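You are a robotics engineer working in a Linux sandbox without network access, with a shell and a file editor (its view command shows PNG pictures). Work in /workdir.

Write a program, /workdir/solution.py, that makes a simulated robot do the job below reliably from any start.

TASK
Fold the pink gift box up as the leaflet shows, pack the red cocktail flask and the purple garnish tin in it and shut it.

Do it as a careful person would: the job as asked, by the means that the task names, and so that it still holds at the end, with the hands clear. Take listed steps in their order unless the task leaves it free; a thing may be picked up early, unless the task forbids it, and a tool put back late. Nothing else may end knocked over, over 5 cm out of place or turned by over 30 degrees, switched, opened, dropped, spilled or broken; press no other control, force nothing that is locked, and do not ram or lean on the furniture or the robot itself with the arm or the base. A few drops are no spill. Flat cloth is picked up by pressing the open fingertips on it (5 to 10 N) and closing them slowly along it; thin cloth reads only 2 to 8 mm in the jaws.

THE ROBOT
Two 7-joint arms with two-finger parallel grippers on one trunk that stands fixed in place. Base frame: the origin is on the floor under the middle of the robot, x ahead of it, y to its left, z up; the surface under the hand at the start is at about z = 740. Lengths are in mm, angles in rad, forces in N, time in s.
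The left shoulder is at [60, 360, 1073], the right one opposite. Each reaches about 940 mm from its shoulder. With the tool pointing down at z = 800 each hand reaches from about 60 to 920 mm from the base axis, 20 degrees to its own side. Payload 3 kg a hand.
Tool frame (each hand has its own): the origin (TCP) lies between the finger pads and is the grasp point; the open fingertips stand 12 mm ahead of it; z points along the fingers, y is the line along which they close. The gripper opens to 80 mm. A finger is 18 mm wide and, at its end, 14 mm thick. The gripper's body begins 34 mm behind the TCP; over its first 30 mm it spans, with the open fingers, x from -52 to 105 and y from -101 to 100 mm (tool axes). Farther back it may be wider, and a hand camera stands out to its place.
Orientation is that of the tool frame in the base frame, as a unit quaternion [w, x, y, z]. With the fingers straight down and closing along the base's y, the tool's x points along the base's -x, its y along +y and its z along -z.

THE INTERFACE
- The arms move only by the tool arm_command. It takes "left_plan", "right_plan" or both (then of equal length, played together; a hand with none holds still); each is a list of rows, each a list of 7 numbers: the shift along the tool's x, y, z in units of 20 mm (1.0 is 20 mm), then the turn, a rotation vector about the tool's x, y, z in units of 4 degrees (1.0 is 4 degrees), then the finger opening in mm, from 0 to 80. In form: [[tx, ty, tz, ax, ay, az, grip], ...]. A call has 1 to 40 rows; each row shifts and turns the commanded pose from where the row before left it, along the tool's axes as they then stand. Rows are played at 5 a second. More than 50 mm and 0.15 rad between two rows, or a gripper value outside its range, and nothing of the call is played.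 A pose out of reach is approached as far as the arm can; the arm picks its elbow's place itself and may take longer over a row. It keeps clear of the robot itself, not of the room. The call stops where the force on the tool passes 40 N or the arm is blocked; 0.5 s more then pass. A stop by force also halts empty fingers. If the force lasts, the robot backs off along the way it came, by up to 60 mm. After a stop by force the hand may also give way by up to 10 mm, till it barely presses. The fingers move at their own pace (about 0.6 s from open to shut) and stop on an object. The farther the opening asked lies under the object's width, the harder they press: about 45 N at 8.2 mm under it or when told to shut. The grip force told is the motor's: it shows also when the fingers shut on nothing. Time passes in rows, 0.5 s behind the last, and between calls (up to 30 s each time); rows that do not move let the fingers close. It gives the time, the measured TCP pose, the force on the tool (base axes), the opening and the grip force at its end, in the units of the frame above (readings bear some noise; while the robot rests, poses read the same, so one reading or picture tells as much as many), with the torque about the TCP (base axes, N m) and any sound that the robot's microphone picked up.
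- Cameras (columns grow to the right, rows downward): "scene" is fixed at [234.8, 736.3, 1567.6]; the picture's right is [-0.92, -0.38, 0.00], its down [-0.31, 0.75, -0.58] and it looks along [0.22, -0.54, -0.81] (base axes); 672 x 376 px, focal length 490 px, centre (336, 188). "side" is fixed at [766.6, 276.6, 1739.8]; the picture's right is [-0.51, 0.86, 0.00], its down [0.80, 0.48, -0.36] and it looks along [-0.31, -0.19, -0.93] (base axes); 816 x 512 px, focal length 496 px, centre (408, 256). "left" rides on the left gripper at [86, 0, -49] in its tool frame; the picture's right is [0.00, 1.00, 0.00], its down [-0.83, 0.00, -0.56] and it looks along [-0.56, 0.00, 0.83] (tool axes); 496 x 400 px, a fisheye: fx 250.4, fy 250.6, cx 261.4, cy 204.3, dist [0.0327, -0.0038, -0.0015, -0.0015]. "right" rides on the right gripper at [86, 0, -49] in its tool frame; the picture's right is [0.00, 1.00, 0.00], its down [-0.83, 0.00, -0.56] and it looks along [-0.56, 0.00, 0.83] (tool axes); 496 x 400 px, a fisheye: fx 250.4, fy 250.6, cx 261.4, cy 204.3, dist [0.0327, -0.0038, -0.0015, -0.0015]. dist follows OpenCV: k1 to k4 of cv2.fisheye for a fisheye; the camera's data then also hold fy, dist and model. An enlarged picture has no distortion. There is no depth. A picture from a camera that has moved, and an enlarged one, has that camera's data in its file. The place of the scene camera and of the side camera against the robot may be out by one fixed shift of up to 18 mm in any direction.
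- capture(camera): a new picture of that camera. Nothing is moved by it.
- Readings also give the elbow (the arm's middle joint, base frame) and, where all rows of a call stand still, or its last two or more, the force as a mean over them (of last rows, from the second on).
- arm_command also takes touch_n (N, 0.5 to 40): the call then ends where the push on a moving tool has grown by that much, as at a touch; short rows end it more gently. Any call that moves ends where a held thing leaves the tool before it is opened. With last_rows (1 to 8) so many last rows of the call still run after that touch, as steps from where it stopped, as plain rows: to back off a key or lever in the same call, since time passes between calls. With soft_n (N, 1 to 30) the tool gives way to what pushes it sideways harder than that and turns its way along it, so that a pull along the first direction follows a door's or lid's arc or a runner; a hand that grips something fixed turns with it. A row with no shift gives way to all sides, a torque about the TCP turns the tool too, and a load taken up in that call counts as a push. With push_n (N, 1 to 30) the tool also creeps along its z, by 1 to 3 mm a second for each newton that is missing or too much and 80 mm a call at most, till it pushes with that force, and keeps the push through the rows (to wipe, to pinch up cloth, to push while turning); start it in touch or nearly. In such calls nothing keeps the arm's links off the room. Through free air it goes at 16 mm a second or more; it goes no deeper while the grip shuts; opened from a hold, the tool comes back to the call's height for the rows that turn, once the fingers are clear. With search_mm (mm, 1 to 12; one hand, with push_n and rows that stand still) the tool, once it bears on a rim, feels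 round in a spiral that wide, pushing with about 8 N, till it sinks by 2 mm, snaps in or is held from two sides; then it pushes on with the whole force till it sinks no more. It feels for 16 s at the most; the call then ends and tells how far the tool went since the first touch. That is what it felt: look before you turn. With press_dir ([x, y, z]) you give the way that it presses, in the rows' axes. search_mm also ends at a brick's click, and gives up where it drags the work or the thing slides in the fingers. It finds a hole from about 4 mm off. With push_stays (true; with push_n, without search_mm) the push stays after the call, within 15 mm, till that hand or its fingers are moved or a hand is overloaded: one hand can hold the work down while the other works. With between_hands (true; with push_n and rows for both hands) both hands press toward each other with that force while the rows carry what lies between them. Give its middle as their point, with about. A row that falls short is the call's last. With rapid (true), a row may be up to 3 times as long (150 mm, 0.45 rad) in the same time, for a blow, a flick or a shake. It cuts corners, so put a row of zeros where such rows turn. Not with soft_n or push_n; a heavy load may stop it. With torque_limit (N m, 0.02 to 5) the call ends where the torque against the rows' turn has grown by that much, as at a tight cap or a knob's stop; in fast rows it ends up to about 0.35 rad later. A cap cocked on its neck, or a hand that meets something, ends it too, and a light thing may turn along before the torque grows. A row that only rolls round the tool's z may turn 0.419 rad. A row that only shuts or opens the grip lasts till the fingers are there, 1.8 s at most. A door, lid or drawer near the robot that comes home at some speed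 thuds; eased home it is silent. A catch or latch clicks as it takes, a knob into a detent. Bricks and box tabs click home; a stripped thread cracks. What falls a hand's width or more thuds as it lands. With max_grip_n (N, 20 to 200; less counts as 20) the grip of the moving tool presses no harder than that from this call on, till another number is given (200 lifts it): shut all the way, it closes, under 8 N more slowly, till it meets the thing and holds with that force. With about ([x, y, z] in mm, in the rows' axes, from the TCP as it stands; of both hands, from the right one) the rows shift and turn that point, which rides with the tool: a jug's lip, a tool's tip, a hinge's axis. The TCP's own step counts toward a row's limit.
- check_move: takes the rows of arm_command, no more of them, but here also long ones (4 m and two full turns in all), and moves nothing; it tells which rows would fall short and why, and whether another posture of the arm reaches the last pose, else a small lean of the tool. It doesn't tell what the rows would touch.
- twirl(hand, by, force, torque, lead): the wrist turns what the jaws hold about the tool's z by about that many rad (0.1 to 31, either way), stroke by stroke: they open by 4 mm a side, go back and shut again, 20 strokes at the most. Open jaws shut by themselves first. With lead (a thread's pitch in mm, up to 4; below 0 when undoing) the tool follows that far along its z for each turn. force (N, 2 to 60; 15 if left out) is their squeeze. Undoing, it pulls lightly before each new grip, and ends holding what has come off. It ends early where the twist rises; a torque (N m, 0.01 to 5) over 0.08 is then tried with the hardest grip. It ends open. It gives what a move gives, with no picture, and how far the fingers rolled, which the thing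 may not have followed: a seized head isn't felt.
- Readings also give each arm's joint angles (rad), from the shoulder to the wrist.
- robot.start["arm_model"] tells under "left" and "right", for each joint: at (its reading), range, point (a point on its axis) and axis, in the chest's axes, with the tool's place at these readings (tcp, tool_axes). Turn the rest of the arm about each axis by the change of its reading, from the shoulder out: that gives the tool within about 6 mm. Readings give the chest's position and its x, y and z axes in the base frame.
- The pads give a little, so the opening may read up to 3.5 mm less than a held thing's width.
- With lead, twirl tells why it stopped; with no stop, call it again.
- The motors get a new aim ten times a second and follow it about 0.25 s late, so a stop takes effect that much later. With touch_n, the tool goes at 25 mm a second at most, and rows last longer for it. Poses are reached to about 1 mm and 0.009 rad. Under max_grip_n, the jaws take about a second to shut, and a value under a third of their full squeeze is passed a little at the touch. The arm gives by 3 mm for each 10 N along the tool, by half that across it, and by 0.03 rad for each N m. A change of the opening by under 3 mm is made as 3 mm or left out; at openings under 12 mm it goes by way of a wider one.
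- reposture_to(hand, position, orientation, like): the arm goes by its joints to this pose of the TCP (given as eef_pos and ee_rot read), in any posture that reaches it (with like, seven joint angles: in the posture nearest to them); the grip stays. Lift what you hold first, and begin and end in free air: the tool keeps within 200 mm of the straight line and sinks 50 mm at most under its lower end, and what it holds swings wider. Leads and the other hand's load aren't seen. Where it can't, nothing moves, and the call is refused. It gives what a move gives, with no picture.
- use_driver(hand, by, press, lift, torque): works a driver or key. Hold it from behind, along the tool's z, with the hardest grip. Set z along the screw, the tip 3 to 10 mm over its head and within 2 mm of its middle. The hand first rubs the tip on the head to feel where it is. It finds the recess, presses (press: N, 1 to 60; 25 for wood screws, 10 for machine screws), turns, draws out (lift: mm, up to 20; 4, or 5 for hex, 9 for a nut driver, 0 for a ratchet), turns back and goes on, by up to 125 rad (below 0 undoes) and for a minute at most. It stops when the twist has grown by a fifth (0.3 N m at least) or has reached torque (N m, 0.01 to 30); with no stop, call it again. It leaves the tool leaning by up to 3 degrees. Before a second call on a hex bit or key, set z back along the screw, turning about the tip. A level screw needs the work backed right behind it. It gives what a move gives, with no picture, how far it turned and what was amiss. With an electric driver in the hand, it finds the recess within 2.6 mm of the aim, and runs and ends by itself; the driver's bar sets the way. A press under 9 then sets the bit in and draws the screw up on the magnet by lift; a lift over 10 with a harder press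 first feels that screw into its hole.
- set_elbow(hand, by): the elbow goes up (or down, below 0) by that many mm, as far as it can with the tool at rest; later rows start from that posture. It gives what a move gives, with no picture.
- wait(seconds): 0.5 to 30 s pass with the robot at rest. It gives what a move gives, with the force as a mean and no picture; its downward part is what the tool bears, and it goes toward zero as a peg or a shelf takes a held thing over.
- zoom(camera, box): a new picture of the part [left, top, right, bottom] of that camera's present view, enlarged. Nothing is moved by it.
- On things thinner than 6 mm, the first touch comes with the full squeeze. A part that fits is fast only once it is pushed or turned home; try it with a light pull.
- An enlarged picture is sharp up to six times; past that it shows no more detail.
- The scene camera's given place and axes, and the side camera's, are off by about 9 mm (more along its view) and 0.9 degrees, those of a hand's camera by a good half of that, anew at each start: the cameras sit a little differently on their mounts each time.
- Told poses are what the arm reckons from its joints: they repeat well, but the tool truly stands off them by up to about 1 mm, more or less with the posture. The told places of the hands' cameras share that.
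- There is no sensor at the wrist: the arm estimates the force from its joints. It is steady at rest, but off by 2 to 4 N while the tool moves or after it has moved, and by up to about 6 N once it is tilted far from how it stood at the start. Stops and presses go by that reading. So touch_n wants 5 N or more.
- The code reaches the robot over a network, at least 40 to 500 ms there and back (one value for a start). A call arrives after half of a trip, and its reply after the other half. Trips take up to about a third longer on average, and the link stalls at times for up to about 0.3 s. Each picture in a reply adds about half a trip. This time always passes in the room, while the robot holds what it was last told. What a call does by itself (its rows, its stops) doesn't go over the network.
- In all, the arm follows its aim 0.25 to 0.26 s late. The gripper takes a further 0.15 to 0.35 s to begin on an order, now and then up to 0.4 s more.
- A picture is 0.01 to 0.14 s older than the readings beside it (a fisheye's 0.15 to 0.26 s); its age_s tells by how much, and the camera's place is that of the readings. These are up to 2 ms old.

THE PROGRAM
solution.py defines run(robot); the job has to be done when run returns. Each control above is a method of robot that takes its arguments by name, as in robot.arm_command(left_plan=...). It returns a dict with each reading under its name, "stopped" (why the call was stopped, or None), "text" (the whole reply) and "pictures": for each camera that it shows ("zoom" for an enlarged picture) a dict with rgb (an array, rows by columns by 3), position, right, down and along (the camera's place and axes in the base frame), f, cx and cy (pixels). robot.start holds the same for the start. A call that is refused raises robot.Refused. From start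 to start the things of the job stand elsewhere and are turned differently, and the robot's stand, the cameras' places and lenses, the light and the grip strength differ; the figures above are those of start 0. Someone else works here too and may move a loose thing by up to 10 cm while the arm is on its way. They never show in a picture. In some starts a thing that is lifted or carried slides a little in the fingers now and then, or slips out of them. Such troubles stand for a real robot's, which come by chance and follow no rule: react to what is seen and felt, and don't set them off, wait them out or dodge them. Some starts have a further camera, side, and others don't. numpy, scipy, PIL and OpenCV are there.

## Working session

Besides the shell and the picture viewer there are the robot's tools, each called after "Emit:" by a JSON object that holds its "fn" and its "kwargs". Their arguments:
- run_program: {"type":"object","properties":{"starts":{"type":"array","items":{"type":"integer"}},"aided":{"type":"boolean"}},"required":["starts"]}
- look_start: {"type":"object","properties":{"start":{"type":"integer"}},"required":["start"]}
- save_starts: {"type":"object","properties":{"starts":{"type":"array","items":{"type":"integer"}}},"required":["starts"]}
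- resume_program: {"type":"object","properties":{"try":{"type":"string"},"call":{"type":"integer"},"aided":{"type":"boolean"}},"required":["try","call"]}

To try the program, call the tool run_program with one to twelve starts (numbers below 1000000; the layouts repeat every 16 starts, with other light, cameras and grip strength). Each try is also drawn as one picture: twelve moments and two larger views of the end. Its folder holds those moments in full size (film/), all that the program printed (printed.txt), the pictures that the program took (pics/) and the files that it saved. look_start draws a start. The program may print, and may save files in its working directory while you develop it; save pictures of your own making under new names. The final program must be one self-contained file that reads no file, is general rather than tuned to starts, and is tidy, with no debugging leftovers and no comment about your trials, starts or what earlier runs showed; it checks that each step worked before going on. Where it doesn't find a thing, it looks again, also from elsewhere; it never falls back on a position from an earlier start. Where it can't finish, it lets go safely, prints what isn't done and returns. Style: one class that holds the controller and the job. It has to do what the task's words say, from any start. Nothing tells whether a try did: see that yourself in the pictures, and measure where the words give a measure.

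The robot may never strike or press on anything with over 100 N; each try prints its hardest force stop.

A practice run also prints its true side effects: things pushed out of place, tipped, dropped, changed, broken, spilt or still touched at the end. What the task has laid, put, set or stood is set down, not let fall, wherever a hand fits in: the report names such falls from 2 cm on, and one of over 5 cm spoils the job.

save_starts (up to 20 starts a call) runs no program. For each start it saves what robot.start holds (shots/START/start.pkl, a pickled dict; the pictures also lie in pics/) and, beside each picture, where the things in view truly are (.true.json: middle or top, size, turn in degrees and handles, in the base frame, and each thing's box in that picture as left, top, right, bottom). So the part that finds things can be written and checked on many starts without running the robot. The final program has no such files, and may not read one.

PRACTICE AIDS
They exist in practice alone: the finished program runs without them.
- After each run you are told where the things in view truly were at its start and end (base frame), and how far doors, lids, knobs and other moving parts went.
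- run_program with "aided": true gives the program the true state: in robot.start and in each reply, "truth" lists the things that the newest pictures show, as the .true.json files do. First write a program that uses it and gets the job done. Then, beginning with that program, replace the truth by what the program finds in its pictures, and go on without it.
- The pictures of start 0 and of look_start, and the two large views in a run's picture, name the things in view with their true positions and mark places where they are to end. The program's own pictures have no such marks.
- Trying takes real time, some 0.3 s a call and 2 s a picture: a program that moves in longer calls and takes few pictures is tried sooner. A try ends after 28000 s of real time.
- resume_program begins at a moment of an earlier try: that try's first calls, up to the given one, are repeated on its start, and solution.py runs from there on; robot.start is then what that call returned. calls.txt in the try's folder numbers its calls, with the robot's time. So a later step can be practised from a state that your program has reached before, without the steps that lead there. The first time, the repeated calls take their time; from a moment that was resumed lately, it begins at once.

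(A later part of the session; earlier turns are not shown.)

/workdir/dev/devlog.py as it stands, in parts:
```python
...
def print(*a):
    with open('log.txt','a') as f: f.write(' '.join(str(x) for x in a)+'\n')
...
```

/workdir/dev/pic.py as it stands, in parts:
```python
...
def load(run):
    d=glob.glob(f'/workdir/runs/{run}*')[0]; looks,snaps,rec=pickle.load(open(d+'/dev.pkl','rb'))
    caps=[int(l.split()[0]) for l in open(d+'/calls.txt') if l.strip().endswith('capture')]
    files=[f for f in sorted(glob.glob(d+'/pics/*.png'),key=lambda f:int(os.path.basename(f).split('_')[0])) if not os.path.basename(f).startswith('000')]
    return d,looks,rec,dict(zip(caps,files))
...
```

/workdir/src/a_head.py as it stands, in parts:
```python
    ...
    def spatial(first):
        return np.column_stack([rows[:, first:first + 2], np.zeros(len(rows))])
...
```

```bash
cd /workdir; cat src/c_move.py
```

```text
    # ------------------------------------------------------------ arms

    def call(self, control, **arguments):
        """Use one of the robot's controls and keep its readings."""
        try:
            reply = getattr(self.robot, control)(**arguments)
        except self.robot.Refused as refusal:
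            raise RuntimeError(f'the robot refused: {refusal}') from refusal
        if 'left_eef_pos' in reply:
            self.reading = reply
            self.clicks += sum(line.count('click') for line in reply['text'].splitlines() if line.startswith('heard'))
        return reply

    def pose(self, hand):
        """Measured place and turn of a tool."""
        w, x, y, z = self.reading[hand + '_ee_rot']
        return np.array(self.reading[hand + '_eef_pos'], float), Rotation.from_quat([x, y, z, w]).as_matrix()

    def force(self, hand):
        return np.array(self.reading.get(hand + '_mean force', self.reading[hand + '_ft_force']))

    def width(self, hand):
        return self.reading[hand + '_gripper_width']

    def tip_height(self, hand):
        """How far the lowest edge of a hand's fingertips is above the table."""
        place, axes = self.pose(hand)
        reach = np.abs(axes[2, :2]) @ [PAD_HALF, (self.width(hand) + PAD_THICK) / 2]
        return place[2] + TIP * axes[2, 2] - reach - TABLE

    def rows(self, hand, way, step, turn):
        """Rows that take a hand along a way of (place, turn) or (place, turn, opening)."""
        (place, axes), opening, rows = self.aim[hand], self.opening[hand], []
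        for goal, goal_axes, *change in way:
            opening = change[0] if change else opening
            spin = Rotation.from_matrix(axes.T @ goal_axes).as_rotvec()
            count = max(1, int(np.ceil(max(np.linalg.norm(goal - place) / step, np.linalg.norm(spin) / turn))))
            for _ in range(count):
                rows.append([*(axes.T @ (goal - place) / count / 20), *(np.degrees(spin) / count / 4), opening])
                axes = axes @ Rotation.from_rotvec(spin / count).as_matrix()
            place, axes = goal, goal_axes
        return [[float(value) for value in row] for row in rows], opening

    def play(self, ways, step=40.0, turn=0.14, rest=0, **options):
        """Move hands along their ways together, then rest for some rows; raises if they are stopped."""
        plans = {}
        for hand, way in ways.items():
            plans[hand], self.opening[hand] = self.rows(hand, way, step, turn)
            self.aim[hand] = way[-1][:2] if way else self.aim[hand]
        length = max(map(len, plans.values())) + rest
        for hand, plan in plans.items():
            plan += [[0.0] * 6 + [float(self.opening[hand])]] * (length - len(plan))
        for first in range(0, length, 40):
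            try:
                reply = self.call('arm_command', **options,
                                  **{hand + '_plan': plan[first:first + 40] for hand, plan in plans.items()})
                if reply['stopped'] or 'out of reach' in reply['text']:
                    raise RuntimeError(reply['stopped'] or 'a pose is out of reach')
            except RuntimeError:
                self.aim.update({hand: self.pose(hand) for hand in ways})
                raise

    def move(self, hand, way, **options):
        self.play({hand: way}, **options)

    def grip(self, hand, opening):
        """Open or shut the fingers; gives how far apart they end."""
        self.opening[hand] = opening
        self.move(hand, [], rest=2)
        return self.width(hand)

    def dwell(self, seconds):
        self.call('wait', seconds=seconds)

    def feasible(self, *legs):
        """Whether the arms can follow these (hand, way) legs, one hand after the other."""
        for step, turn in ((50, 0.15), (100, 0.3), (250, 0.7), (1000, 1.5)):
            parts = [self.rows(hand, way, step, turn)[0] for hand, way in legs]
            if sum(map(len, parts)) <= 40:
                break
        plans = {hand + '_plan': [row if other == hand else [0.0] * 6 + [float(self.opening[hand])]
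                                  for (other, _), rows in zip(legs, parts) for row in rows]
                 for hand, _ in legs}
        return not any('short' in key for key in self.call('check_move', **plans))

    @staticmethod
    def heading(hand, axes):
        """Where a hand's camera points round the vertical, counted within the range of its wrist."""
        low = -55 if hand == 'left' else 55
        return (np.degrees(np.arctan2(axes[1, 0] + axes[0, 1], axes[0, 0] - axes[1, 1])) - low) % 360 + low

    def routes(self, hand, goal, opening, lowest=130.0):
        """Ways to a pose over the top of the box: straight, then by the hand's own side."""
        top = max(TABLE + lowest, self.outline(self.state)[:, 2].max() + 60)
        own = self.axes[:, 0] * (1 if hand == 'left' else -1)

        def raised(pose, extra=0.0):
            return np.array([*pose[0][:2], max(pose[0][2], top + extra)]), pose[1]

        def aside(pose):
            return pose[0] + own * max(0, 200 - own @ (pose[0] - self.at(0, 0, 0))), pose[1]

        def across(start, end):
            first, last = self.heading(hand, start[1]), self.heading(hand, end[1])
            halfway = [((start[0] + end[0]) / 2, upright((first + last) / 2))] if abs(first - last) > 100 else []
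            return [(*pose, opening) for pose in halfway + [end]]
        for extra in (0, 80):
            start, end = raised(self.aim[hand], extra), raised(goal, extra)
            yield [start, *across(start, end), goal]
            yield [start, aside(start), *across(aside(start), aside(end)), end, goal]

    def straighten(self, hand):
        """Bring an elbow, which wanders as the arm moves, back to where it keeps the arm clear of the other one."""
        joints, place = np.array(self.reading[hand + '_joint angles']), self.pose(hand)[0]
        twist = joints[2] - ELBOW_OUT[hand]
        if np.linalg.norm(place - PARK[hand]) < 20 and hand in self.home and abs(twist) > 0.6:
            like = self.home[hand]
        else:
            like = joints + np.clip(twist, -0.5, 0.5) * np.array([np.cos(joints[1]), 0, -1, 0, 0, 0, 0])
        free = place[2] > TABLE + 90 and np.linalg.norm(place - self.pose(OTHER[hand])[0]) > 200
        if free and abs(twist) > 0.15:
            with suppress(RuntimeError):
                self.call('reposture_to', hand=hand, position=place.tolist(),
                          orientation=list(self.reading[hand + '_ee_rot']), like=like.tolist())
            self.aim[hand] = self.pose(hand)

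    def travel(self, hand, goal, opening=80.0, **options):
        """Go to a pose in free air by the first route that is open; a twisted arm goes by its place of rest."""
        twisted = abs(self.reading[hand + '_joint angles'][2]) > 1.1 and self.width(hand) < self.opening[hand] + 5
        if twisted and goal[0] is not PARK[hand]:
            with suppress(RuntimeError):
                self.park(hand)
        self.straighten(hand)
        for way in self.routes(hand, goal, opening, **options):
            if self.feasible((hand, way)):
                self.move(hand, way, rest=2)
                self.aim[hand] = self.pose(hand)
                return
        raise RuntimeError(f'the {hand} hand finds no way')

    def rise(self, hand, height):
        """Take the load off a hand and lift it straight up."""
        place, axes = self.pose(hand)[0], self.aim[hand][1]
        self.move(hand, [(place, axes), (place + UP * height, axes)])

    def let_go(self, hand, opening=36.0, back=35.0, up=60.0):
        """Open the fingers, draw them back along themselves and lift the hand away."""
        self.move(hand, [(self.pose(hand)[0], self.aim[hand][1])])
        self.grip(hand, max(opening, self.opening[hand]))
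        place, axes = self.aim[hand]
        place = place - axes[:, 2] * back
        outward = self.axes[:, 0] * -(axes[:, 2] @ self.axes[:, 0])     # the way it leans, from the other hand
        self.move(hand, [(place, axes), (place + (UP + 2 * outward) * up, axes)])

    def release(self):
        """The holding hand lets the card go."""
        hand, self.holder = self.holder, None
        if hand and self.pinching:
            self.let_go(hand)
            if self.state['inner'] < 80:    # only the locked front keeps the wall from springing back
                self.state[self.side(1)] = min(self.state[self.side(1)], 76.0)
        elif hand:
            self.rise(hand, 90)

    def park(self, *hands):
        """Take hands up to their places of rest."""
        for hand in hands or sorted(HANDS, key=lambda name: -self.aim[name][0][2]):
            if np.linalg.norm(self.aim[hand][0] - PARK[hand]) > 20:
                self.travel(hand, (PARK[hand], DOWN))
                self.home.setdefault(hand, np.array(self.reading[hand + '_joint angles']))

    # ------------------------------------------------------------ poses at the box

    @property
    def facing(self):
        """1 while the front of the box points to the robot's left, else -1."""
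        return 1 if unit(self.state['yaw'])[1] >= 0 else -1

    @property
    def axes(self):
        """The box's axes, turned so that u points to the robot's left and v toward it."""
        return rot(UP, self.state['yaw'] + 90 * (1 - self.facing))

    def at(self, u, v, z):
        return np.array([self.state['x'], self.state['y'], TABLE]) + self.axes @ np.array([u, v, z], float)

    def side(self, sv):
        """Name of the near (1) or the far (-1) side wall."""
        return part('side', sv * self.facing)

    def tool(self, point, azimuth, lean_u=0.0, lean_v=0.0, spot=(0, 0, TIP)):
        """The pose that puts a spot of the tool on a point of the box.

        The camera points along the azimuth (0 is +u); the wrist leans toward +u and +v.
        """
        axes = self.axes @ rot((1, 0, 0), -lean_v) @ rot((0, 1, 0), lean_u) @ upright(azimuth)
        return self.at(*point) - axes @ np.array(spot, float), axes

    def on_tips(self, point, azimuth, lean):
        """The pose whose lowest edge of the fingertips is at a point."""
        slope = self.tool(point, azimuth, lean)[1][2, 0]
        return self.tool(point, azimuth, lean, spot=(-PAD_HALF * np.sign(round(slope, 2)), 0, TIP))

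    def along_u(self, u, z, lean, offset, v=0.0):
        """The pose with the fingers closing along u and this offset from between their tips at (u, z)."""
        sign = np.sign(self.tool((0, 0, 0), 90, lean)[1][:, 1] @ self.axes[:, 0])
        return self.tool((u, v, z), 90, lean, spot=(0, sign * offset, TIP))

    def astride(self, u, azimuth, angle, radius, lean=0.0):
        """The pose astride the near side wall when that stands at an angle."""
        v, z = np.array([SIDE_V, CREASE_Z]) + radius * unit(angle)
        return self.tool((u, v, z), azimuth, lean, 90 - angle, (0, 0, 0))

    @staticmethod
    def swung(pose, centre, axis, degrees):
        """A pose turned about an axis through a centre."""
        turn = rot(axis, degrees)
        return centre + turn @ (pose[0] - centre), turn @ pose[1]

    # ------------------------------------------------------------ looking

    def capture(self, hand):
        return self.make_view(hand, self.call('capture', camera=hand)['pictures'][hand])

    def fit(self, views, state, panels=()):
        """Fit the box's pose and folds to views; gives the state, or None if they do not bear it out."""
        spread = {'x': 8.0, 'y': 8.0, 'yaw': 3.0}
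        spread.update({name: 2.0 for name in PANELS if state[name] > 10})
        for last in (False, True):
            fitted = self.scan(views, self.refine(views, state, spread, (14, 9, 5))[0], panels)
            fitted, _, count, share = self.refine(views, fitted, {**spread, **dict.fromkeys(panels, 5.0)}, (5, 3, 3))
            if count >= 40 and share >= 0.66:
                return fitted
            if not last:
                state = self.slide(views, state)
        return None

    def observe(self, hand, *panels):
        """Measure the box, above all these panels, from where a hand is; gives how far it had moved."""
        state = self.fit([self.capture(hand)], self.state, panels)
        if state is None:
            raise RuntimeError('the box does not look as it should')
        moved = np.hypot(state['x'] - self.state['x'], state['y'] - self.state['y'])
        moved += 2 * abs(state['yaw'] - self.state['yaw'])
        self.state = state
        return moved

    def viewpoint(self, hand, end=False):
        """The pose at a hand's own end of the box from which it sees the work."""
        if hand == 'left':
            return self.tool((210, 20, 140), 0)
        if self.state['back'] > 8:
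            return self.tool((-200, 70, 260), 90)
        return self.tool((-390, 40, 140), 135) if end else self.tool((-200, 20, 140), 180)

    def look(self, hand, *panels, end=False):
        """Take a hand to its viewpoint, the other one out of its way, and measure the box."""
        viewpoint, other = self.viewpoint(hand, end), OTHER[hand]
        if other != self.holder and np.linalg.norm(viewpoint[0] - self.aim[other][0]) < 150:
            self.travel(other, self.viewpoint(other))
        if np.linalg.norm(viewpoint[0] - self.aim[hand][0]) > 15:
            self.travel(hand, viewpoint)
        self.observe(hand, *panels)

    def approach(self, hand, goal, opening):
        """Travel to a pose over the box and make sure that the box is still there."""
        self.travel(hand, goal, opening)
        if self.observe(hand) > 25:
            raise RuntimeError('the box has been moved')

    def overviews(self):
        """Pairs of pictures of the table from above, each from other places."""
        self.park()
        for shift in ((0, 0, 0), (120, -120, 40), (60, 120, 40), (-70, 0, 80)):
            self.play({hand: [(LOOKOUT[hand] + shift, DOWN)] for hand in HANDS}, rest=2)
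            yield [self.capture(hand) for hand in HANDS]

    def find_box(self, *panels):
        """Find the box again from above, wherever it is."""
        for views in self.overviews():
            state = self.fit(views, self.state, panels) or self.fit(views, self.search_table(views, self.state), panels)
            if state:
                self.state = state
                return
        raise RuntimeError('the box is not to be seen')

    def find(self, name, hand='right'):
        """Find the flask or the tin, first from where a hand is."""
        found = self.find_thing([self.capture(hand)], name)
        if not found:
            found = next(filter(None, (self.find_thing(views, name) for views in self.overviews())), None)
        if not found:
            raise RuntimeError(f'the {name} is not to be seen')
        moved = np.linalg.norm(found[0] - self.things[name][0]) if name in self.things else np.inf
        self.things[name] = found
        return moved
```

```bash
cd /workdir; cat src/e_job.py
```

```text
    # ------------------------------------------------------------ the flask and the tin

    @staticmethod
    def footprint(name, middle, heading):
        """Points that cover the flask or the tin as seen from above."""
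        width, length = THINGS[name]
        grid = np.stack(np.meshgrid(np.linspace(-0.5, 0.5, 11) * length, np.linspace(-0.5, 0.5, 7) * width), -1)
        points = grid.reshape(-1, 2)
        if name == 'flask':
            points = np.vstack([points, [length / 2 + CAP / 2, 0], [length / 2 + CAP, 0]])
        else:
            points = points * np.minimum(1, width / 2 / (np.linalg.norm(points, axis=1, keepdims=True) + 1e-9))
        return middle + points @ rot(UP, heading)[:2, :2].T

    def room(self, name, points):
        """How far points are from the other thing."""
        others = [self.footprint(other, *found) for other, found in self.things.items() if other != name]
        return cdist(points, np.vstack(others)).min()

    @staticmethod
    def hand_meets(place, axes, box):
        """Whether an open hand would meet points of the box as it comes down to this pose."""
        x, y, z = ((box - place) @ axes).T
        inward = np.array([*(SHOULDER['right'] - place[:2]), 0]) @ axes[:, :2]
        joint = 88 * inward / np.linalg.norm(inward)
        wrist = (np.hypot(x - joint[0], y - joint[1]) < 58) & (z < -150)
        body = (np.abs(x) < 40) & (np.abs(y) < 106) & (z < -30)
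        camera = (x > -58) & (x < 110) & (np.abs(y) < 45) & (z < -30)
        fingers = (np.abs(x) < 12) & (np.abs(y) < 56) & (z < TIP)
        return np.any(wrist | body | camera | fingers)

    def hand_fits(self, name, place, axes, box):
        """Whether there is room for an open hand at this pose beside the box and the other thing."""
        tips = [(place + axes @ [0, sign * 45, TIP])[:2] for sign in (1, -1)]
        return not self.hand_meets(place, axes, box) and self.room(name, tips) > 10

    def grips(self, hand, name, middle, heading, box, lean=0, height=HIGH_GRIP):
        """The poses in which a hand fits round a thing that lies there, the handiest first."""
        away = (middle - SHOULDER[hand]) / np.linalg.norm(middle - SHOULDER[hand])
        headings = (heading, heading + 180) if name == 'flask' else range(0, 360, 15)
        liked, slant = away if lean else unit(200), unit(lean)[1]
        for camera in sorted(headings, key=lambda h: -unit(h) @ liked):
            axes = rot(UP, camera) @ rot((0, 1, 0), -lean) @ upright(0)
            place = [*(middle + 6 * slant * unit(camera)), TABLE + height + PAD_HALF * slant] - axes[:, 2] * TIP
            if (not lean or unit(camera) @ away > 0.5) and self.hand_fits(name, place, axes, box):
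                yield place, axes

    def inside(self, name, middle, heading):
        """Whether a thing that lies there is within the walls of the box."""
        local = (self.footprint(name, middle, heading) - self.at(0, 0, 0)[:2]) @ self.axes[:2, :2]
        return bool(np.all(np.abs(local) < 80))

    def at_station(self, folds):
        """The outline of the box as it will stand where it is folded."""
        return self.outline({**self.state, **dict(zip(POSE, [*self.station, 90])), **folds})

    def leeway(self, name, middle, heading):
        """How far a thing that lies there is from the card at its station; 0 where the box is to slide."""
        points, card = self.footprint(name, middle, heading), self.at_station({})
        hull = cv2.convexHull(card[card[:, 2] < TABLE + 45, :2].astype(np.float32))
        beside = -max(cv2.pointPolygonTest(hull, point, True) for point in points.tolist())
        if beside <= 0:
            return beside
        poses = np.linspace([self.state[key] for key in POSE], [*self.station, 180 - 90 * self.facing], 10)[1:]
        swept = np.vstack([self.outline({**self.state, **dict(zip(POSE, pose))}) for pose in poses])
        return beside if cdist(points, swept[swept[:, 2] < TABLE + 45, :2]).min() > 6 else 0

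    def handy(self, name, middle, heading):
        """Whether the right hand will be able to take a thing from there while the lid stands open."""
        return (np.linalg.norm(middle - SHOULDER['right']) < REACH
                and any(self.grips('right', name, middle, heading, self.at_station(OPEN_BOX) + [10, -10, 0])))

    def grasp(self, hand, name, leans=(0,), height=HIGH_GRIP):
        """A pose in which a hand reaches a thing with its fingertips at this height, or None."""
        for lean in leans:
            poses = self.grips(hand, name, *self.things[name], self.outline(self.state), lean, height)
            for place, axes in islice(poses, 4):
                beyond = place + [*(place[:2] - SHOULDER[hand]) / 200, 0]
                if self.feasible((hand, next(self.routes(hand, (beyond, axes), 76)))):
                    return place, axes
        return None

    def pick(self, hand, name, leans=(0,), height=HIGH_GRIP):
        """Take a thing up off the table, looking again on the way down; gives the pose it was taken in."""
        for _ in range(4):
            pose = self.grasp(hand, name, leans, height)
            if pose is None:
                raise RuntimeError(f'the {name} is out of reach')
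            self.travel(hand, (pose[0] + UP * 100, pose[1]), 76)
            if self.find(name, hand) > 12:
                continue
            place, axes = self.grasp(hand, name, leans, height) or pose
            if Rotation.from_matrix(axes.T @ pose[1]).magnitude() > 0.6:
                continue
            self.move(hand, [(place + UP * 100, axes), (place + UP * 30, axes)], step=25, rest=2)
            if self.find(name, hand) > 8 or self.aim[hand][0][2] > place[2] + 50:
                continue
            self.move(hand, [(place, axes)], step=5, touch_n=12)
            if abs(self.grip(hand, 40) - THINGS[name][0]) > 5:
                self.let_go(hand, 76)
                raise RuntimeError(f'the fingers missed the {name}')
            self.move(hand, [(place + UP * 15, axes)], step=8)
            return place, axes
        raise RuntimeError(f'the {name} does not stay in one place')

    def haul(self, hand, name, goal, corners=()):
        """Carry the held thing to a pose by the lowest free way: straight, or by the last of these corners."""
        def free(place, axes):
            under = (np.linalg.norm(box[:, :2] - place[:2], axis=1) < SWEEP[name]) & (box[:, 2] > place[2] - 22)
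            return not under.any() and not self.hand_meets(place, axes, box)
        box = self.outline(self.state) + UP * 12
        start, axes = self.aim[hand]
        turn = self.heading(hand, goal[1]) - self.heading(hand, axes)
        for height, count in product(range(45, 250, 20), range(len(corners) + 1)):
            stops = [[*stop[:2], TABLE + TIP + height] for stop in (start, *corners[len(corners) - count:], goal[0])]
            line = np.vstack([np.linspace(a, b, 8, endpoint=False) for a, b in zip(stops, stops[1:])] + stops[-1:])
            way = [(place, rot(UP, turn * ramp(k, 0, 8)) @ axes) for k, place in enumerate(line)]
            if all(free(*pose) for pose in way) and self.feasible((hand, way + [goal])):
                return self.move(hand, way + [goal], rest=2)
        return self.travel(hand, goal, self.opening[hand])

    def put(self, hand, pose, opening):
        """Lower the held thing until it stands, and let it go."""
        place, axes = pose
        self.move(hand, [(np.array([*place[:2], self.aim[hand][0][2]]), axes)])
        try:
            self.move(hand, [(place + UP * 4, axes)], step=5, touch_n=10)
        except RuntimeError:
            if self.aim[hand][0][2] > place[2] + 12:
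                raise
        else:
            self.move(hand, [(place - UP * 0.5, axes)], step=1.5, rest=1)
        self.grip(hand, opening)
        self.rise(hand, 70)

    def lay_down(self, hand, name, place, axes):
        """Carry the held thing to a pose on the table and leave it there."""
        self.haul(hand, name, (place + UP * 15, axes))
        self.put(hand, (place, axes), 76)

    def bring(self, hand, name, source, deliver):
        """Deliver the held thing; if that fails with the thing still in hand, put it back."""
        try:
            deliver()
        except RuntimeError:
            if self.opening[hand] < THINGS[name][0] and self.width(hand) > 44:
                self.lay_down(hand, name, *source)
            raise

    def free_spots(self, hand, name):
        """Places on the bare table where a thing is out of the way, and its turn there; the best first."""
        middle, heading = self.things[name]
        wood = np.max([self.plan_view(view, 'wood') for view in next(self.overviews())], 0)
        bare = cv2.erode((wood > 0.5).astype(np.uint8), np.ones((5, 5), np.uint8))
        own, corner = self.footprint(name, middle, heading), np.array([self.edge, self.table_end])
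        reach = max(REACH, np.linalg.norm(middle - SHOULDER[hand]))
        spots = [np.array([x, y]) for x in np.arange(corner[0], 900, 10) for y in np.arange(corner[1], 200, 10)]
        spots = sorted((spot for spot in spots if np.linalg.norm(spot - SHOULDER[hand]) < reach),
                       key=lambda spot: np.linalg.norm(spot - middle))

        def suits(spot):
            points = self.footprint(name, spot, heading + turn)
            if np.linalg.norm(spot - SHOULDER['right']) > REACH - 2 * spare or np.any(points < corner + 12 + spare):
                return False
            rows, columns = ((points - np.array(AREA)[:, 0]) / CELL).round().astype(int).T
            return (np.all((bare[rows, columns] > 0) | (cdist(points, own).min(1) < 35))
                    and self.room(name, points) > 20 + spare
                    and self.leeway(name, spot, heading + turn) > LEEWAY + 3 + spare
                    and (not handy or self.handy(name, spot, heading + turn)))
        demands = (True,) if self.leeway(name, middle, heading) > LEEWAY else (True, False)
        for handy, spare, turn in product(demands, (16, 8, 0), (0, 45, -45, 90) if name == 'flask' else (0,)):
            yield from ((spot, turn) for spot in islice(filter(suits, spots), 1))

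    def set_aside(self, name):
        """Move a thing over the table to a better place, if there is one."""
        def moved(pose):
            place, axes = self.swung(pose, np.array([*self.things[name][0], 0]), UP, turn)
            return place + [*(spot - self.things[name][0]), 0], axes
        self.park()
        hand, pose = next(((hand, pose) for hand in HANDS[::-1] if (pose := self.grasp(hand, name, LEANS, LOW_GRIP))),
                          (None, None))
        if pose is None:
            if name == 'flask':     # the tin may leave no room for the fingers
                self.set_aside('tin')
            raise RuntimeError(f'the {name} is out of reach')
        for spot, turn in self.free_spots(hand, name):
            goal = moved(pose)
            if (self.hand_fits(name, *goal, self.outline(self.state))
                    and self.feasible((hand, next(self.routes(hand, goal, 76))))):
                source = self.pick(hand, name, LEANS, LOW_GRIP)
                self.bring(hand, name, source, lambda: self.lay_down(hand, name, *moved(source)))
                self.rise(hand, 30)
                self.find(name, hand)
                self.park('left')
                return

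    def slot(self, name, sign):
        """Where a thing goes in the box, and the hand's azimuth; sign tells which end the cap is at."""
        if name == 'flask':
            return (20, -sign * CAP / 2), 90
        grid = [(u, v) for u in range(-40, 41, 10) for v in range(-40, 41, 10)]
        for spot in sorted(grid, key=lambda p: np.hypot(p[0] + 40, p[1])):
            middle = self.at(*spot, 0)[:2]
            flask = self.footprint('flask', *self.things['flask'])
            for azimuth in (15, 90):
                across = unit(azimuth + 90) * (59 + PAD_THICK) / 2
                tips = np.array([spot + across, spot - across])
                clear = cdist([self.at(*tip, 0)[:2] for tip in tips], flask).min() > 12
                if clear and np.abs(tips).max() < 62 and cdist([middle], flask).min() > 29:
                    return spot, azimuth
        raise RuntimeError('there is no room for the tin in the box')

    def pack(self, name):
        """Lay a thing in the open box."""
        self.release()
        if self.tries:
            self.find(name)
        if self.inside(name, *self.things[name]):
            return
        if not self.grasp('right', name):
            self.square_up(shift=110)
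            self.set_aside(name)
        self.square_up()
        self.look('left')
        source = self.pick('right', name)
        spot, azimuth = self.slot(name, np.sign(unit(self.things[name][1]) @ source[1][:2, 0]))

        def deliver():
            round_lid = [self.at(u, -82 - SWEEP[name], 0) for u in (-330, -130)]
            self.haul('right', name, self.tool((*spot, 85), azimuth), round_lid)
            if self.observe('left') > 25:
                raise RuntimeError('the box has been moved')
            self.put('right', self.tool((*spot, 11.5), azimuth), 59)
        self.bring('right', name, source, deliver)
        self.move('right', [(*self.tool((*spot, 130), azimuth), 80)], rest=2)
        self.find(name)

    # ------------------------------------------------------------ the job

    def calibration_views(self):
        """Pictures of the flat blank by both hands, from several heights and sides."""
        over = {}
        for hand, u in zip(HANDS, sorted((60 * self.facing, -230 * self.facing), reverse=True)):
            out = self.at(u, 0, 0)[:2] - [30, 0] - SHOULDER[hand]
            over[hand] = np.array([*(SHOULDER[hand] + out * min(1, 730 / np.linalg.norm(out))), TABLE])
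        for heading, height in ((180, 230), (255, 150), (180, 100), (105, 150)):
            self.play({hand: [(over[hand] + UP * height, upright(heading), 80.0)] for hand in HANDS}, rest=2)
            yield from (self.capture(hand) for hand in HANDS)

    def survey(self):
        """Find the blank and the table, and learn from the blank how the cameras sit on the hands."""
        self.state.update(dict.fromkeys(MOUNT, 0.0))
        loose = {'x': 20.0, 'y': 20.0, 'yaw': 5.0, **MOUNT}
        for wide in self.overviews():
            rough = self.search_table(wide, self.state)
            if self.refine(wide, rough, loose, (20, 14, 9, 5, 3))[3] > 0.7:
                break
        else:
            raise RuntimeError('the blank is not to be seen')
        self.state = rough
        views = list(self.calibration_views())
        state = self.refine(views, rough, loose, (20, 14, 9, 5, 3, 3))[0]
        if any(self.refine([view], state, {'x': 0.1}, (3,))[3] < 0.75 for view in views):
            raise RuntimeError('the pictures of the blank do not agree')
        self.state = state
        self.edge, self.table_end = self.find_table(wide + views[:4])
        self.things = {name: found for name in THINGS if (found := self.find_thing(wide + views[:4], name))}

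    def choose_station(self):
        """Choose where to fold the box: by the table's edge, in reach and, if it can be, clear of the things."""
        x = self.edge + 91
        farthest = min(np.sqrt(REACH ** 2 - (x + 45) ** 2) - 285, np.sqrt(REACH ** 2 - (x - 50) ** 2) - 390)
        roomy = 0.3 * x + 15        # farther left, the left forearm would be in the right hand's way
        places = [np.array([x, min(y, farthest)]) for y in roomy + np.arange(0, 31, 10)]
        for self.station in places + places[:1]:
            if not self.awkward():
                break

    def hindering(self):
        """The things that are in the way, the worst first."""
        leeway = {name: self.leeway(name, *self.things[name]) for name in THINGS}
        return sorted((name for name in THINGS if leeway[name] < LEEWAY), key=leeway.get)

    def awkward(self):
        """The things that are in the way, and then those that could not be packed from where they lie."""
        return list(dict.fromkeys(self.hindering() + [n for n in THINGS if not self.handy(n, *self.things[n])]))

    def make_room(self):
        """Look where the things lie now, and move those that lie awkwardly."""
        self.release()
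        self.park()
        for name in THINGS:
            self.find(name)
        for name in self.awkward():
            self.set_aside(name)
        if self.hindering():
            raise RuntimeError(f'the {self.hindering()[0]} is still in the way')

    def stand_clear(self):
        """Take both hands off the work, the holding one last."""
        for hand in sorted(HANDS, key=lambda name: name == self.holder):
            try:
                if hand == self.holder:
                    self.release()
                elif self.aim[hand][0][2] < TABLE + 120 or self.opening[hand] == 0:
                    self.let_go(hand, back=20)
            except RuntimeError as trouble:
                print(f'The {hand} hand does not come free: {trouble}')
        self.park()

    def step(self, what, action, done=None, panels=()):
        """Do something until the pictures show that it is done; after trouble, start from a fresh look."""
        for self.tries in range(4):
            try:
                if done is None or not done():
                    action()
                if done is None or done():
                    return
                print(f'{what}: not done yet')
            except RuntimeError as trouble:
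                print(f'{what}: {trouble}')
                self.stand_clear()
                if self.station is not None:
                    self.find_box(self.side(1), *panels)
        raise RuntimeError(f'could not {what}')

    def fold_step(self, what, action, least, *panels):
        """A step that is done once these panels stand at that angle or more."""
        self.step(what, action, lambda: all(self.state[name] >= least for name in panels), panels)

    def prepare(self):
        self.step('survey the table', self.survey)
        for name in set(THINGS) - set(self.things):
            self.find(name)
        self.choose_station()
        if self.awkward():
            self.step('make room', self.make_room)

    def fold_sides(self):
        self.fold_step('raise the near side', self.raise_near_side, 32, self.side(1))
        self.fold_step('raise the far side', self.raise_far_side, 32, self.side(-1))
        self.fold_step('set the sides upright', self.set_sides, 66, self.side(1), self.side(-1))
        self.step('turn the blank round', self.turn_round, lambda: self.facing > 0)

    def fold_ears(self):
        for su, kind in ((1, 'front ear'), (-1, 'back ear')):
            for sv in (-1, 1):
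                name = part(kind, sv)
                self.fold_step(f'fold in a {kind}', lambda: self.fold_ear(name, su, sv), 66, name)

    def fold_front(self):
        self.fold_step('raise the front wall', self.raise_front, 30, 'front')
        self.clicks = 0
        self.step('lock the front wall', self.roll_front, lambda: self.clicks and self.state['front'] > 80, ('front',))

    def fold_back(self):
        self.step('make room', self.make_room)
        for sv in (1, -1, 1):
            self.fold_step('crease a wing', lambda: self.crease_wing(sv), 85, part('wing', sv))
        self.fold_step('crease the flap', self.crease_flap, 35, 'flap')
        self.step('raise the back wall', self.raise_back, lambda: self.state['back'] > 32, ('back', 'lid', 'flap'))

    def pack_things(self):
        for name in THINGS:
            self.step(f'pack the {name}', lambda: self.pack(name), lambda: self.inside(name, *self.things[name]))

    def shut_box(self):
        self.step('shut the lid', self.shut_lid, lambda: self.lid_slope() < 5 and abs(self.state['back'] - 90) < 9,
                  ('back', 'lid', 'flap'))

    def run(self):
        """Go through the stages; whatever happens, end with the hands clear."""
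        stages = [('finding the things', self.prepare), ('the sides', self.fold_sides),
                  ('the ears', self.fold_ears), ('the front wall', self.fold_front),
                  ('the back wall and the lid', self.fold_back), ('packing', self.pack_things),
                  ('shutting the box', self.shut_box)]
        try:
            while stages:
                stages[0][1]()
                stages.pop(0)
            print('The box is folded, packed and shut.')
        except (RuntimeError, ValueError, IndexError, cv2.error) as trouble:
            print(f'Stopped: {trouble}. Not done: {", ".join(what for what, _ in stages)}.')
        try:
            self.stand_clear()
        except RuntimeError as trouble:
            print(f'The hands stay where they are: {trouble}')


def run(robot):
    GiftBoxJob(robot).run()
```

```bash
cd /workdir; cat dev/devlog.py dev/trace.py dev/brief.sh dev/snap.py; ls dev; ls runs | tail -30
```

```text
# ---------------------------------------------------------------- development wrapper
import pickle, base64, traceback, time
np.set_printoptions(precision=1, suppress=True, linewidth=220)
def print(*a):
    with open('log.txt','a') as f: f.write(' '.join(str(x) for x in a)+'\n')
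TN={'front':'front wall','rim':'wall top','inner':'inner wall','back':'back wall','lid':'lid','flap':'lid flap'}
for _s,_w in ((1,'right'),(-1,'left')):
    TN.update({part('side',_s):f'{_w} side',part('wing',_s):f'{_w} lid wing',part('front ear',_s):f'{_w} front ear',part('back ear',_s):f'{_w} back ear'})
PIV={'pink gift box':((0,0),[]),'left side':((0,-76.5),[]),'right side':((0,76.5),[]),'front wall':((81.5,0),[]),'back wall':((-81.5,0),[]),
 'lid':((-134.5,0),['back wall']),'lid flap':((-287.5,0),['back wall','lid']),'wall top':((134.5,0),['front wall']),'inner wall':((141.3,0),['front wall','wall top'])}
SNAP=None; FROM=0; UPTO=99; TRACE=False
KEEP=('home','aim','opening','holder','pinching','clicks','cast','state','edge','table_end','station','things')
def short(n): return ''.join(w[0] for w in n.rstrip('+-').split())+(n[-1] if n[-1] in '+-' else n[1])
class Dev(GiftBoxJob):
    def __init__(s,robot):
        s.n=0; s.T={}; s.fresh=set(); s.looks=[]; s.snaps={}; s.pics={}; s.stage=0; s.rec=[]
        super().__init__(robot)
        if SNAP:
            d=pickle.loads(base64.b64decode(SNAP)); s.n=d.pop('n'); s.__dict__.update(d)
    def call(s,control,**k):
        s.n+=1; r=super().call(control,**k); t=r.get('truth')
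        if t:
            if isinstance(t,dict): t=t['things']
            t={x['name'].replace('pink gift box ',''):x for x in t}; s.T.update(t); s.fresh=set(t)
        if control=='check_move':
            s.why=[v for q,v in r.items() if 'short' in q]
            if s.why: print('     check',str(s.why)[:170])
        elif control!='capture':
            s.rec.append(dict(n=s.n,control=control,who='/'.join(f.name for f in traceback.extract_stack() if f.name not in ('call','play','move','<lambda>','step','fold_step','run','_f','<module>'))[-60:],hands=[h for h in HANDS if h+'_plan' in k or k.get('hand')==h],r={q:v for q,v in r.items() if q not in ('pictures','truth','text')},aim=dict(s.aim),state=dict(s.state),truth=s.true_state(),ttext=s.true_text(),things={q:s.T[q] for q in s.fresh if 'flask' in q or 'tin' in q}))
            for l in r['text'].split('\n'):
                if not l.startswith(('clock','left_','right_','chest','left joints','right joints','stops so far','hardest')): print(f'  NOTE #{s.n} {traceback.extract_stack()[-4].name}/{traceback.extract_stack()[-5].name}:',l[:200])
            if TRACE and s.station is not None:
                B=s.axes.T; print(f'      #{s.n}',*[f"{h[0]}{B@(s.pose(h)[0]-s.at(0,0,0))} F{B@s.force(h)} g{s.width(h):.1f}" for h in HANDS if h+'_plan' in k],s.true_text())
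        return r
    def capture(s,hand):
        v=super().capture(hand); v['n']=s.n; return v
    def true_state(s):
        if 'pink gift box' not in s.T: return None
        A=[];Q=[]; b=s.T['pink gift box']
        for n,(p,par) in PIV.items():
            if n in s.fresh and all(q in s.fresh and abs(s.T[q]['now'])<3 for q in par): A.append(p); Q.append(s.T[n].get('pivot',s.T[n]['centre'])[:2])
        if len(A)<3: c,yaw=b['centre'][:2],b['yaw']-90
        else:
            A,Q=np.array(A,float),np.array(Q,float); a,q=A-A.mean(0),Q-Q.mean(0)
            yaw=np.degrees(np.arctan2((a[:,0]*q[:,1]-a[:,1]*q[:,0]).sum(),(a*q).sum())); c=Q.mean(0)-rot(UP,yaw)[:2,:2]@A.mean(0)
        return {'x':c[0],'y':c[1],'yaw':yaw%360,**{n:s.T[t]['now'] for n,t in TN.items() if t in s.fresh}}
    def true_text(s):
        t=s.true_state()
        return '' if not t else f"T({t['x']:.0f},{t['y']:.0f},{t['yaw']:.0f}) "+' '.join(f'{short(n)}{t[n]:.0f}' for n in TN if abs(t.get(n,0))>3)
    def refine(s,*a,**k):
        r=super().refine(*a,**k); s.q=r[2:]; return r
    def fit(s,views,state,panels=()):
        r=super().fit(views,state,panels); t=s.true_state(); st=traceback.extract_stack()
        who=[f.name for f in st if f.name not in ('fit','observe','look','approach')][-1]
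        s.looks.append(dict(n=[(v['n'],v['hand']) for v in views],prior=dict(state),panels=panels,result=r and dict(r),truth=t,cast=dict(s.cast),who=who))
        o=f"[{s.reading['clock']:.0f}] #{s.n} {who} {views[0]['hand'][0]} n{s.q[0]} {s.q[1]:.2f}"
        if r is None: o+=' FAILED '+s.true_text()
        else:
            o+=f" ({r['x']:.0f},{r['y']:.0f},{r['yaw']:.0f})"
            if t: o+=f" e{np.array([r['x']-t['x'],r['y']-t['y'],(r['yaw']-t['yaw']+180)%360-180])}"
            o+=' '+' '.join(f"{short(n)}{r[n]:.0f}"+(f"/{t[n]:.0f}" if t and n in t else '') for n in TN if n in panels or (t and n in t and abs(t[n]-r[n])>6))
        print(o); return r
    def find_thing(s,views,name):
        r=super().find_thing(views,name); t=s.T.get({'flask':'red cocktail flask','tin':'purple garnish tin'}[name])
        print(f"[{s.reading['clock']:.0f}] #{s.n} {name}",r and (r[0]+(9.5*unit(r[1]) if name=='flask' else 0),round(r[1])),t and (t['centre'],t['yaw']+90,t['tilt'])); return r
    def step(s,what,action,done=None,panels=()):
        if done is None or not done():
            s.snaps[s.n]=(s.stage,what,pickle.dumps({'n':s.n,**{k:getattr(s,k) for k in KEEP}})); print(f'== #{s.n} {what}'); s.save()
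        return super().step(what,action,done,panels)
    def choose_station(s):
        super().choose_station(); t=s.true_state(); r=s.state
        print('edge',s.edge,s.table_end,'station',s.station,'pose',np.array([r[k] for k in POSE]),t and np.array([r[k]-t[k] for k in POSE]),'mount',np.array([r[k] for k in MOUNT]))
    def save(s): pickle.dump((s.looks,s.snaps,s.rec),open('dev.pkl','wb'))
for _i,_n in enumerate(('prepare','fold_sides','fold_ears','fold_front','fold_back','pack_things','shut_box')):
    def _f(s,_i=_i,_n=_n):
        if FROM<=_i<=UPTO: s.stage=_i; getattr(GiftBoxJob,_n)(s)
    setattr(Dev,_n,_f)
def run(robot):
    d=Dev(robot)
    try: d.run()
    except Exception: print(traceback.format_exc())
    print('END',d.reading['clock'],d.true_text()); d.save()
# trace.py run first last : per-call poses (box frame), forces, truth
import sys,pickle,numpy as np,glob
sys.path.insert(0,'/workdir/dev')
from scipy.spatial.transform import Rotation as Rot
np.set_printoptions(precision=1,suppress=True,linewidth=220)
d=glob.glob(f'/workdir/runs/{sys.argv[1]}*')[0]; rec=pickle.load(open(d+'/dev.pkl','rb'))[2]; a,b=int(sys.argv[2]),int(sys.argv[3]); last=''
for x in rec:
    if a<=x['n']<=b:
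        st=x['state']; r=x['r']; yaw=st['yaw']+(180 if np.sin(np.radians(st['yaw']))<0 else 0); B=Rot.from_euler('z',yaw,degrees=True).as_matrix().T; c=np.array([st['x'],st['y'],740])
        o=f"#{x['n']} {r['clock']:.0f} {'/'.join(x['who'].split('/')[-2:])}"
        for h in (('left','right') if '-b' in sys.argv else x['hands']):
            q=r[h+'_ee_rot']; M=Rot.from_quat([*q[1:],q[0]]).as_matrix(); p=np.array(r[h+'_eef_pos']); F=np.array(r.get(h+'_mean force',r[h+'_ft_force']))
            o+=f" {h[0]}{B@(p+12*M[:,2]-c)} F{(B@F).round().astype(int)} g{r[h+'_gripper_width']:.1f}"
            e=B@(p-x['aim'][h][0])
            if np.linalg.norm(e)>2: o+=f' d{e}'
        if '-c' in sys.argv:
            from arm import clear
            k=clear(r['left_joint angles'],r['right_joint angles'],r['left_gripper_width'],r['right_gripper_width']); o+=f' c{k[0]:.0f} {k[1]}-{k[2]}'
        t=x['ttext']; tt=[w for w in t.split() if w not in last.split()]; last=t
        print(o,' '.join(tt),r['stopped'] or '')
#!/usr/bin/env python3
# brief.sh RUN : steps, troubles and notes only
import sys,glob,re
for d in sorted(glob.glob(f'/workdir/runs/{sys.argv[1]}*')):
    out=[];ck=0;last=''
    for l in open(d+'/log.txt'):
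        l=l.rstrip()
        if l.startswith('     check'): ck+=1; continue
        if l.startswith('edge') or 'held thing left' in l and 'NOTE' in l or (l.startswith('[') and 'FAILED' not in l): continue
        if ck: out.append(f'<{ck}ck>'); ck=0
        if l.startswith('=='): out.append(l.split()[1]+':'+''.join(w[0] for w in l.split()[2:] if w not in('the','a','in'))); continue
        if 'click' in l: out.append('click'); continue
        l=re.sub(r'the commanded pose.*|\(the readings.*','',l).replace(' the ',' ')
        out.append('\n   !'+(l[:46] if 'FAILED' in l else l.strip()[:150])+'\n  ')
    print('---',d.split('/')[-1],re.sub(r'\n\s*\n','\n',' '.join(out)))
# snap.py RUN [n] [UPTO] : list snaps, or build solution.py that goes on from snap n; prints the call number for resume_program
import sys,pickle,glob,base64,subprocess,re
d=glob.glob(f'/workdir/runs/{sys.argv[1]}*')[0]; looks,snaps,rec=pickle.load(open(d+'/dev.pkl','rb'))
if len(sys.argv)<3:
    for n,(st,what,_) in snaps.items(): print(n,st,what,[round(r['r']['clock'],1) for r in rec if r['n']<=n][-1:])
    sys.exit()
n=int(sys.argv[2]); st,what,b=snaps[n]
open('/tmp/snap.py','w').write(f"SNAP={base64.b64encode(b)!r}; FROM={st}; UPTO={sys.argv[3] if len(sys.argv)>3 else 99}\n")
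subprocess.run(['/workdir/src/build.sh','dev/devlog.py','/tmp/snap.py'])
t=[r['r']['clock'] for r in rec if r['n']<=n][-1]; print(d,what,'last move at',t)
L=open(d+'/calls.txt').read().splitlines()
for l in L:
    m=re.findall(r'[\d.]+',l)
    if len(m)>1 and t-0.5<float(m[1])<t+4: print(l[:100])
a.png
arm.py
b.png
brief.sh
c.png
devlog.py
e1.py
e10.py
e11.py
e12.py
e13.py
e14.py
e15.py
e16.py
e17.py
e18.py
e19.py
e2.py
e20.py
e21.py
e3.py
e4.py
e5.py
e6.py
e7.py
e8.py
e9.py
ed.py
geo.py
joints.py
last.sh
lib.py
m_left.png
m_right.png
m_scene.png
m_side.png
mall.sh
margins.py
mk.sh
mock.py
mock2.py
mock3.py
mont.py
p1.py
p2.py
p3.py
p4.py
p5.py
p6.py
p7.py
p8.py
pic.py
rect.py
refit.py
refit2.py
relook.py
snap.py
t1.py
t2.py
t3.py
t4.py
t5.py
t6.py
things.py
top.py
trace.py
vt.py
x1.py
049_start35
049_start39
050_start33
050_start38
050_start40
050_start45
051_start26
051_start34
051_start36
051_start37
051_start42
051_start43
051_start46
051_start47
052_start48
052_start49
052_start50
052_start51
052_start52
052_start53
052_start54
052_start55
052_start56
052_start57
052_start60
052_start61
053_start48
053_start53
053_start56
053_start58
```

```bash
cd /workdir; cat > dev/rolltrace.py <<'EOF'
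# rolltrace.py RUN... : the calls of roll_front, compact
import sys,pickle,numpy as np,glob
from scipy.spatial.transform import Rotation as Rot
np.set_printoptions(precision=1,suppress=True,linewidth=220)
for a in sys.argv[1:]:
  for d in sorted(glob.glob(f'/workdir/runs/{a}*')):
    rec=pickle.load(open(d+'/dev.pkl','rb'))[2]; print('---',d.split('/')[-1]); first=True
    for x in rec:
        if 'roll_front' not in x['who'] and 'squeeze' not in x['who']: continue
        if 'left' not in x['hands']: continue
        st=x['state']; r=x['r']; B=Rot.from_euler('z',st['yaw'],degrees=True).as_matrix().T; c=np.array([st['x'],st['y'],740]); h='left'
        q=r[h+'_ee_rot']; M=Rot.from_quat([*q[1:],q[0]]).as_matrix(); p=np.array(r[h+'_eef_pos']); F=np.array(r.get(h+'_mean force',r[h+'_ft_force']))
        t=x['truth'] or {}
        tip=B@(p+12*M[:,2]-c)
        if tip[2]>110: continue
        if first and t: print('   ears',[round(t.get(k,0)) for k in('front ear+','front ear-','side+','side-')],'err',(B@[st['x']-t['x'],st['y']-t['y'],0])[:2]); first=False
        print(f"   #{x['n']} {tip[[0,2]]} F{(B@F).round().astype(int)[[0,2]]} g{r[h+'_gripper_width']:.0f}",[round(t.get(k,-99)) for k in('front','rim','inner','front ear+','front ear-')],(r['stopped'] or '')[:40])
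EOF
python3 dev/rolltrace.py 053
```

```text
--- 053_start48
   ears [87, 82, 90, 76] err [-0.5  0.4]
   #249 [217.8  45.5] F[ 0 -1] g55 [50, 1, 1, 87, 82] 
   #250 [123.   61.3] F[0 0] g55 [88, 4, 3, 90, 89] 
   #251 [104.8  58.2] F[7 0] g54 [91, 31, 10, 109, 97] 
   #252 [67. 63.] F[2 1] g54 [91, 56, 13, 102, 100] 
   #253 [69.5 42.6] F[-2  4] g55 [85, 89, 13, 89, 93] 
   #254 [61.7 36.8] F[6 5] g41 [90, 95, 17, 90, 92] 
   #255 [64.4 29.7] F[0 1] g34 [90, 98, 34, 90, 91] stopped in row 3 (left hand): the held t
   #256 [62.5 29.1] F[ 6 10] g34 [90, 98, 34, 90, 90] 
   #257 [65.3 22.2] F[2 8] g29 [90, 97, 50, 90, 90] stopped in row 4 (left hand): the held t
   #258 [64.8 21.6] F[2 6] g29 [90, 98, 50, 90, 90] 
   #265 [74.2 18.5] F[-2  1] g38 [90, 96, 56, 90, 90] 
   #266 [83.6 16.2] F[-1  9] g21 [90, 71, 102, 90, 90] 
   #267 [80.1 14. ] F[-1  0] g11 [90, 75, 105, 90, 90] stopped in row 5 (left hand): the held t
   #268 [80.  14.1] F[-1  0] g11 [90, 77, 103, 90, 90] 
   #269 [77.1 14.8] F[-2 -1] g10 [90, 78, 102, 90, 90] 
   #270 [76.7 10.2] F[-4 27] g10 [90, 86, 95, 90, 90] 
   #271 [76.9 10.4] F[0 0] g40 [90, 86, 93, 90, 90] 
   #272 [76.8 12.9] F[-1 -1] g40 [90, 86, 93, 90, 90] 
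   #273 [75.6  9.8] F[-1 26] g40 [90, 89, 90, 91, 91] 
   #274 [ 75.5 109.2] F[-1 -1] g40 [90, 89, 90, 90, 90] 
   #275 [ 75.7 109.2] F[-2  0] g40 [90, 89, 90, 90, 90] 
--- 053_start53
   ears [87, 82, 90, 76] err [-0.9  1.3]
   #216 [217.4  46.3] F[-1  1] g55 [50, 1, 1, 87, 82] 
   #217 [122.3  61.1] F[2 2] g55 [89, 4, 3, 90, 89] 
   #218 [104.3  57.7] F[7 2] g54 [91, 34, 10, 111, 98] 
   #219 [67.1 63.2] F[5 4] g55 [91, 52, 17, 105, 99] 
   #220 [68.7 43. ] F[-2  6] g55 [90, 59, 43, 90, 98] 
   #221 [62.2 37. ] F[8 8] g41 [90, 71, 45, 91, 94] 
   #222 [64.1 29.8] F[-1  3] g36 [88, 88, 44, 90, 90] stopped in row 3 (left hand): the held t
   #223 [62.6 26.3] F[7 4] g33 [90, 94, 42, 90, 90] 
   #224 [64.9 20.5] F[-1  0] g28 [90, 98, 52, 90, 90] stopped in row 3 (left hand): the held t
   #225 [64.8 20.4] F[0 3] g28 [90, 98, 52, 90, 90] 
   #232 [74.5 18.9] F[-1  2] g38 [89, 96, 57, 90, 90] 
   #233 [83.  16.2] F[-2 10] g15 [90, 75, 104, 90, 90] stopped in row 5 (left hand): the held t
   #234 [82.5 13.4] F[0 2] g19 [90, 77, 102, 90, 90] 
   #235 [79.8 14.4] F[0 1] g11 [90, 79, 102, 90, 90] 
   #236 [77.1 14.9] F[-1  2] g9 [90, 79, 102, 90, 90] 
   #237 [77.2 10.7] F[ 2 25] g9 [90, 81, 100, 90, 90] 
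   #238 [77.2 10.8] F[2 0] g40 [90, 81, 98, 90, 90] 
   #239 [77.  13.4] F[0 0] g40 [90, 81, 98, 90, 90] 
   #240 [75.8  9.7] F[ 0 28] g40 [90, 90, 90, 90, 90] 
   #241 [ 76.2 108.9] F[1 0] g40 [90, 90, 90, 90, 90] 
   #242 [ 76.  109.4] F[0 0] g40 [90, 90, 90, 90, 90] 
--- 053_start56
   ears [87, 84, 90, 77] err [-0.8 -0.9]
   #293 [216.8  45.8] F[-1 -1] g55 [50, 1, 1, 87, 84] 
   #294 [123.3  61.4] F[0 0] g55 [88, 3, 3, 90, 89] 
   #295 [105.1  57.9] F[ 9 -1] g54 [91, 29, 10, 109, 96] 
   #296 [67.6 63.1] F[ 3 -1] g54 [91, 55, 12, 102, 100] 
   #297 [70.2 43.3] F[-3  4] g55 [85, 88, 14, 89, 94] 
   #298 [62.5 38.3] F[6 7] g41 [88, 94, 18, 90, 95] 
   #299 [63.9 30.6] F[ 8 12] g34 [90, 97, 32, 92, 92] 
   #300 [66.8 22.7] F[-1  1] g28 [90, 98, 50, 91, 91] stopped in row 3 (left hand): the held t
   #301 [66.2 22.3] F[5 8] g28 [90, 98, 50, 90, 90] 
   #308 [74.1 18.5] F[-1  0] g38 [89, 96, 57, 90, 90] 
   #309 [82.4 17.6] F[-3  8] g21 [90, 73, 98, 90, 90] 
   #310 [79.4 14.8] F[-1  1] g11 [90, 79, 101, 90, 90] stopped in row 4 (left hand): the held t
   #311 [79.5 14.7] F[-1  0] g11 [90, 80, 100, 90, 90] 
   #312 [77.6 14.4] F[ 0 -1] g9 [90, 80, 100, 90, 90] 
   #313 [77.2 10.3] F[-3 25] g9 [90, 82, 98, 90, 90] 
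   #314 [77.2 10.5] F[0 0] g40 [90, 83, 96, 90, 90] 
   #315 [77.3 12.4] F[-1  0] g40 [90, 83, 96, 90, 90] 
   #316 [76.7  9.3] F[-2 25] g40 [90, 90, 89, 90, 90] 
   #317 [ 76.6 108.8] F[-1  0] g40 [90, 90, 89, 90, 90] 
   #318 [ 76.6 108.9] F[1 0] g40 [90, 90, 89, 90, 90] 
--- 053_start58
   ears [87, 82, 90, 76] err [ 3.2 -0. ]
   #217 [217.   45.9] F[0 0] g55 [49, 1, 1, 87, 82] 
   #218 [123.3  60.5] F[3 1] g55 [85, 4, 3, 89, 88] 
   #219 [105.   57.6] F[9 3] g54 [91, 24, 10, 105, 96] 
   #220 [68.2 62. ] F[5 2] g55 [91, 54, 12, 100, 101] 
   #221 [69.7 42.1] F[1 6] g55 [86, 90, 13, 89, 96] 
   #222 [60.1 36.3] F[3 6] g41 [88, 92, 23, 90, 94] 
   #223 [60.4 26.6] F[2 3] g36 [90, 97, 36, 90, 90] 
   #224 [65.1 18.8] F[0 3] g28 [90, 97, 55, 90, 90] 
   #231 [75.3 17.8] F[0 0] g38 [89, 96, 57, 90, 90] 
   #232 [84.8 15.1] F[-1  5] g16 [90, 69, 108, 90, 90] stopped in row 5 (left hand): the held t
   #233 [82.8 13.1] F[1 1] g19 [90, 70, 106, 90, 90] 
   #234 [79.6 14.6] F[2 0] g12 [90, 70, 109, 90, 90] 
   #235 [77.6 14.7] F[2 0] g9 [90, 72, 108, 90, 90] 
   #236 [77.  10.2] F[ 4 24] g9 [90, 81, 99, 90, 90] 
   #237 [77.4 10.5] F[2 1] g40 [90, 81, 98, 90, 90] 
   #238 [77.  13.3] F[2 0] g40 [90, 81, 98, 90, 90] 
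   #239 [75.8  9.3] F[ 4 23] g40 [90, 89, 90, 90, 90] 
   #240 [ 75.  109.6] F[ 0 -1] g40 [90, 89, 90, 90, 90] 
   #241 [ 75.4 109.6] F[-1  0] g40 [90, 89, 90, 90, 90] 
```

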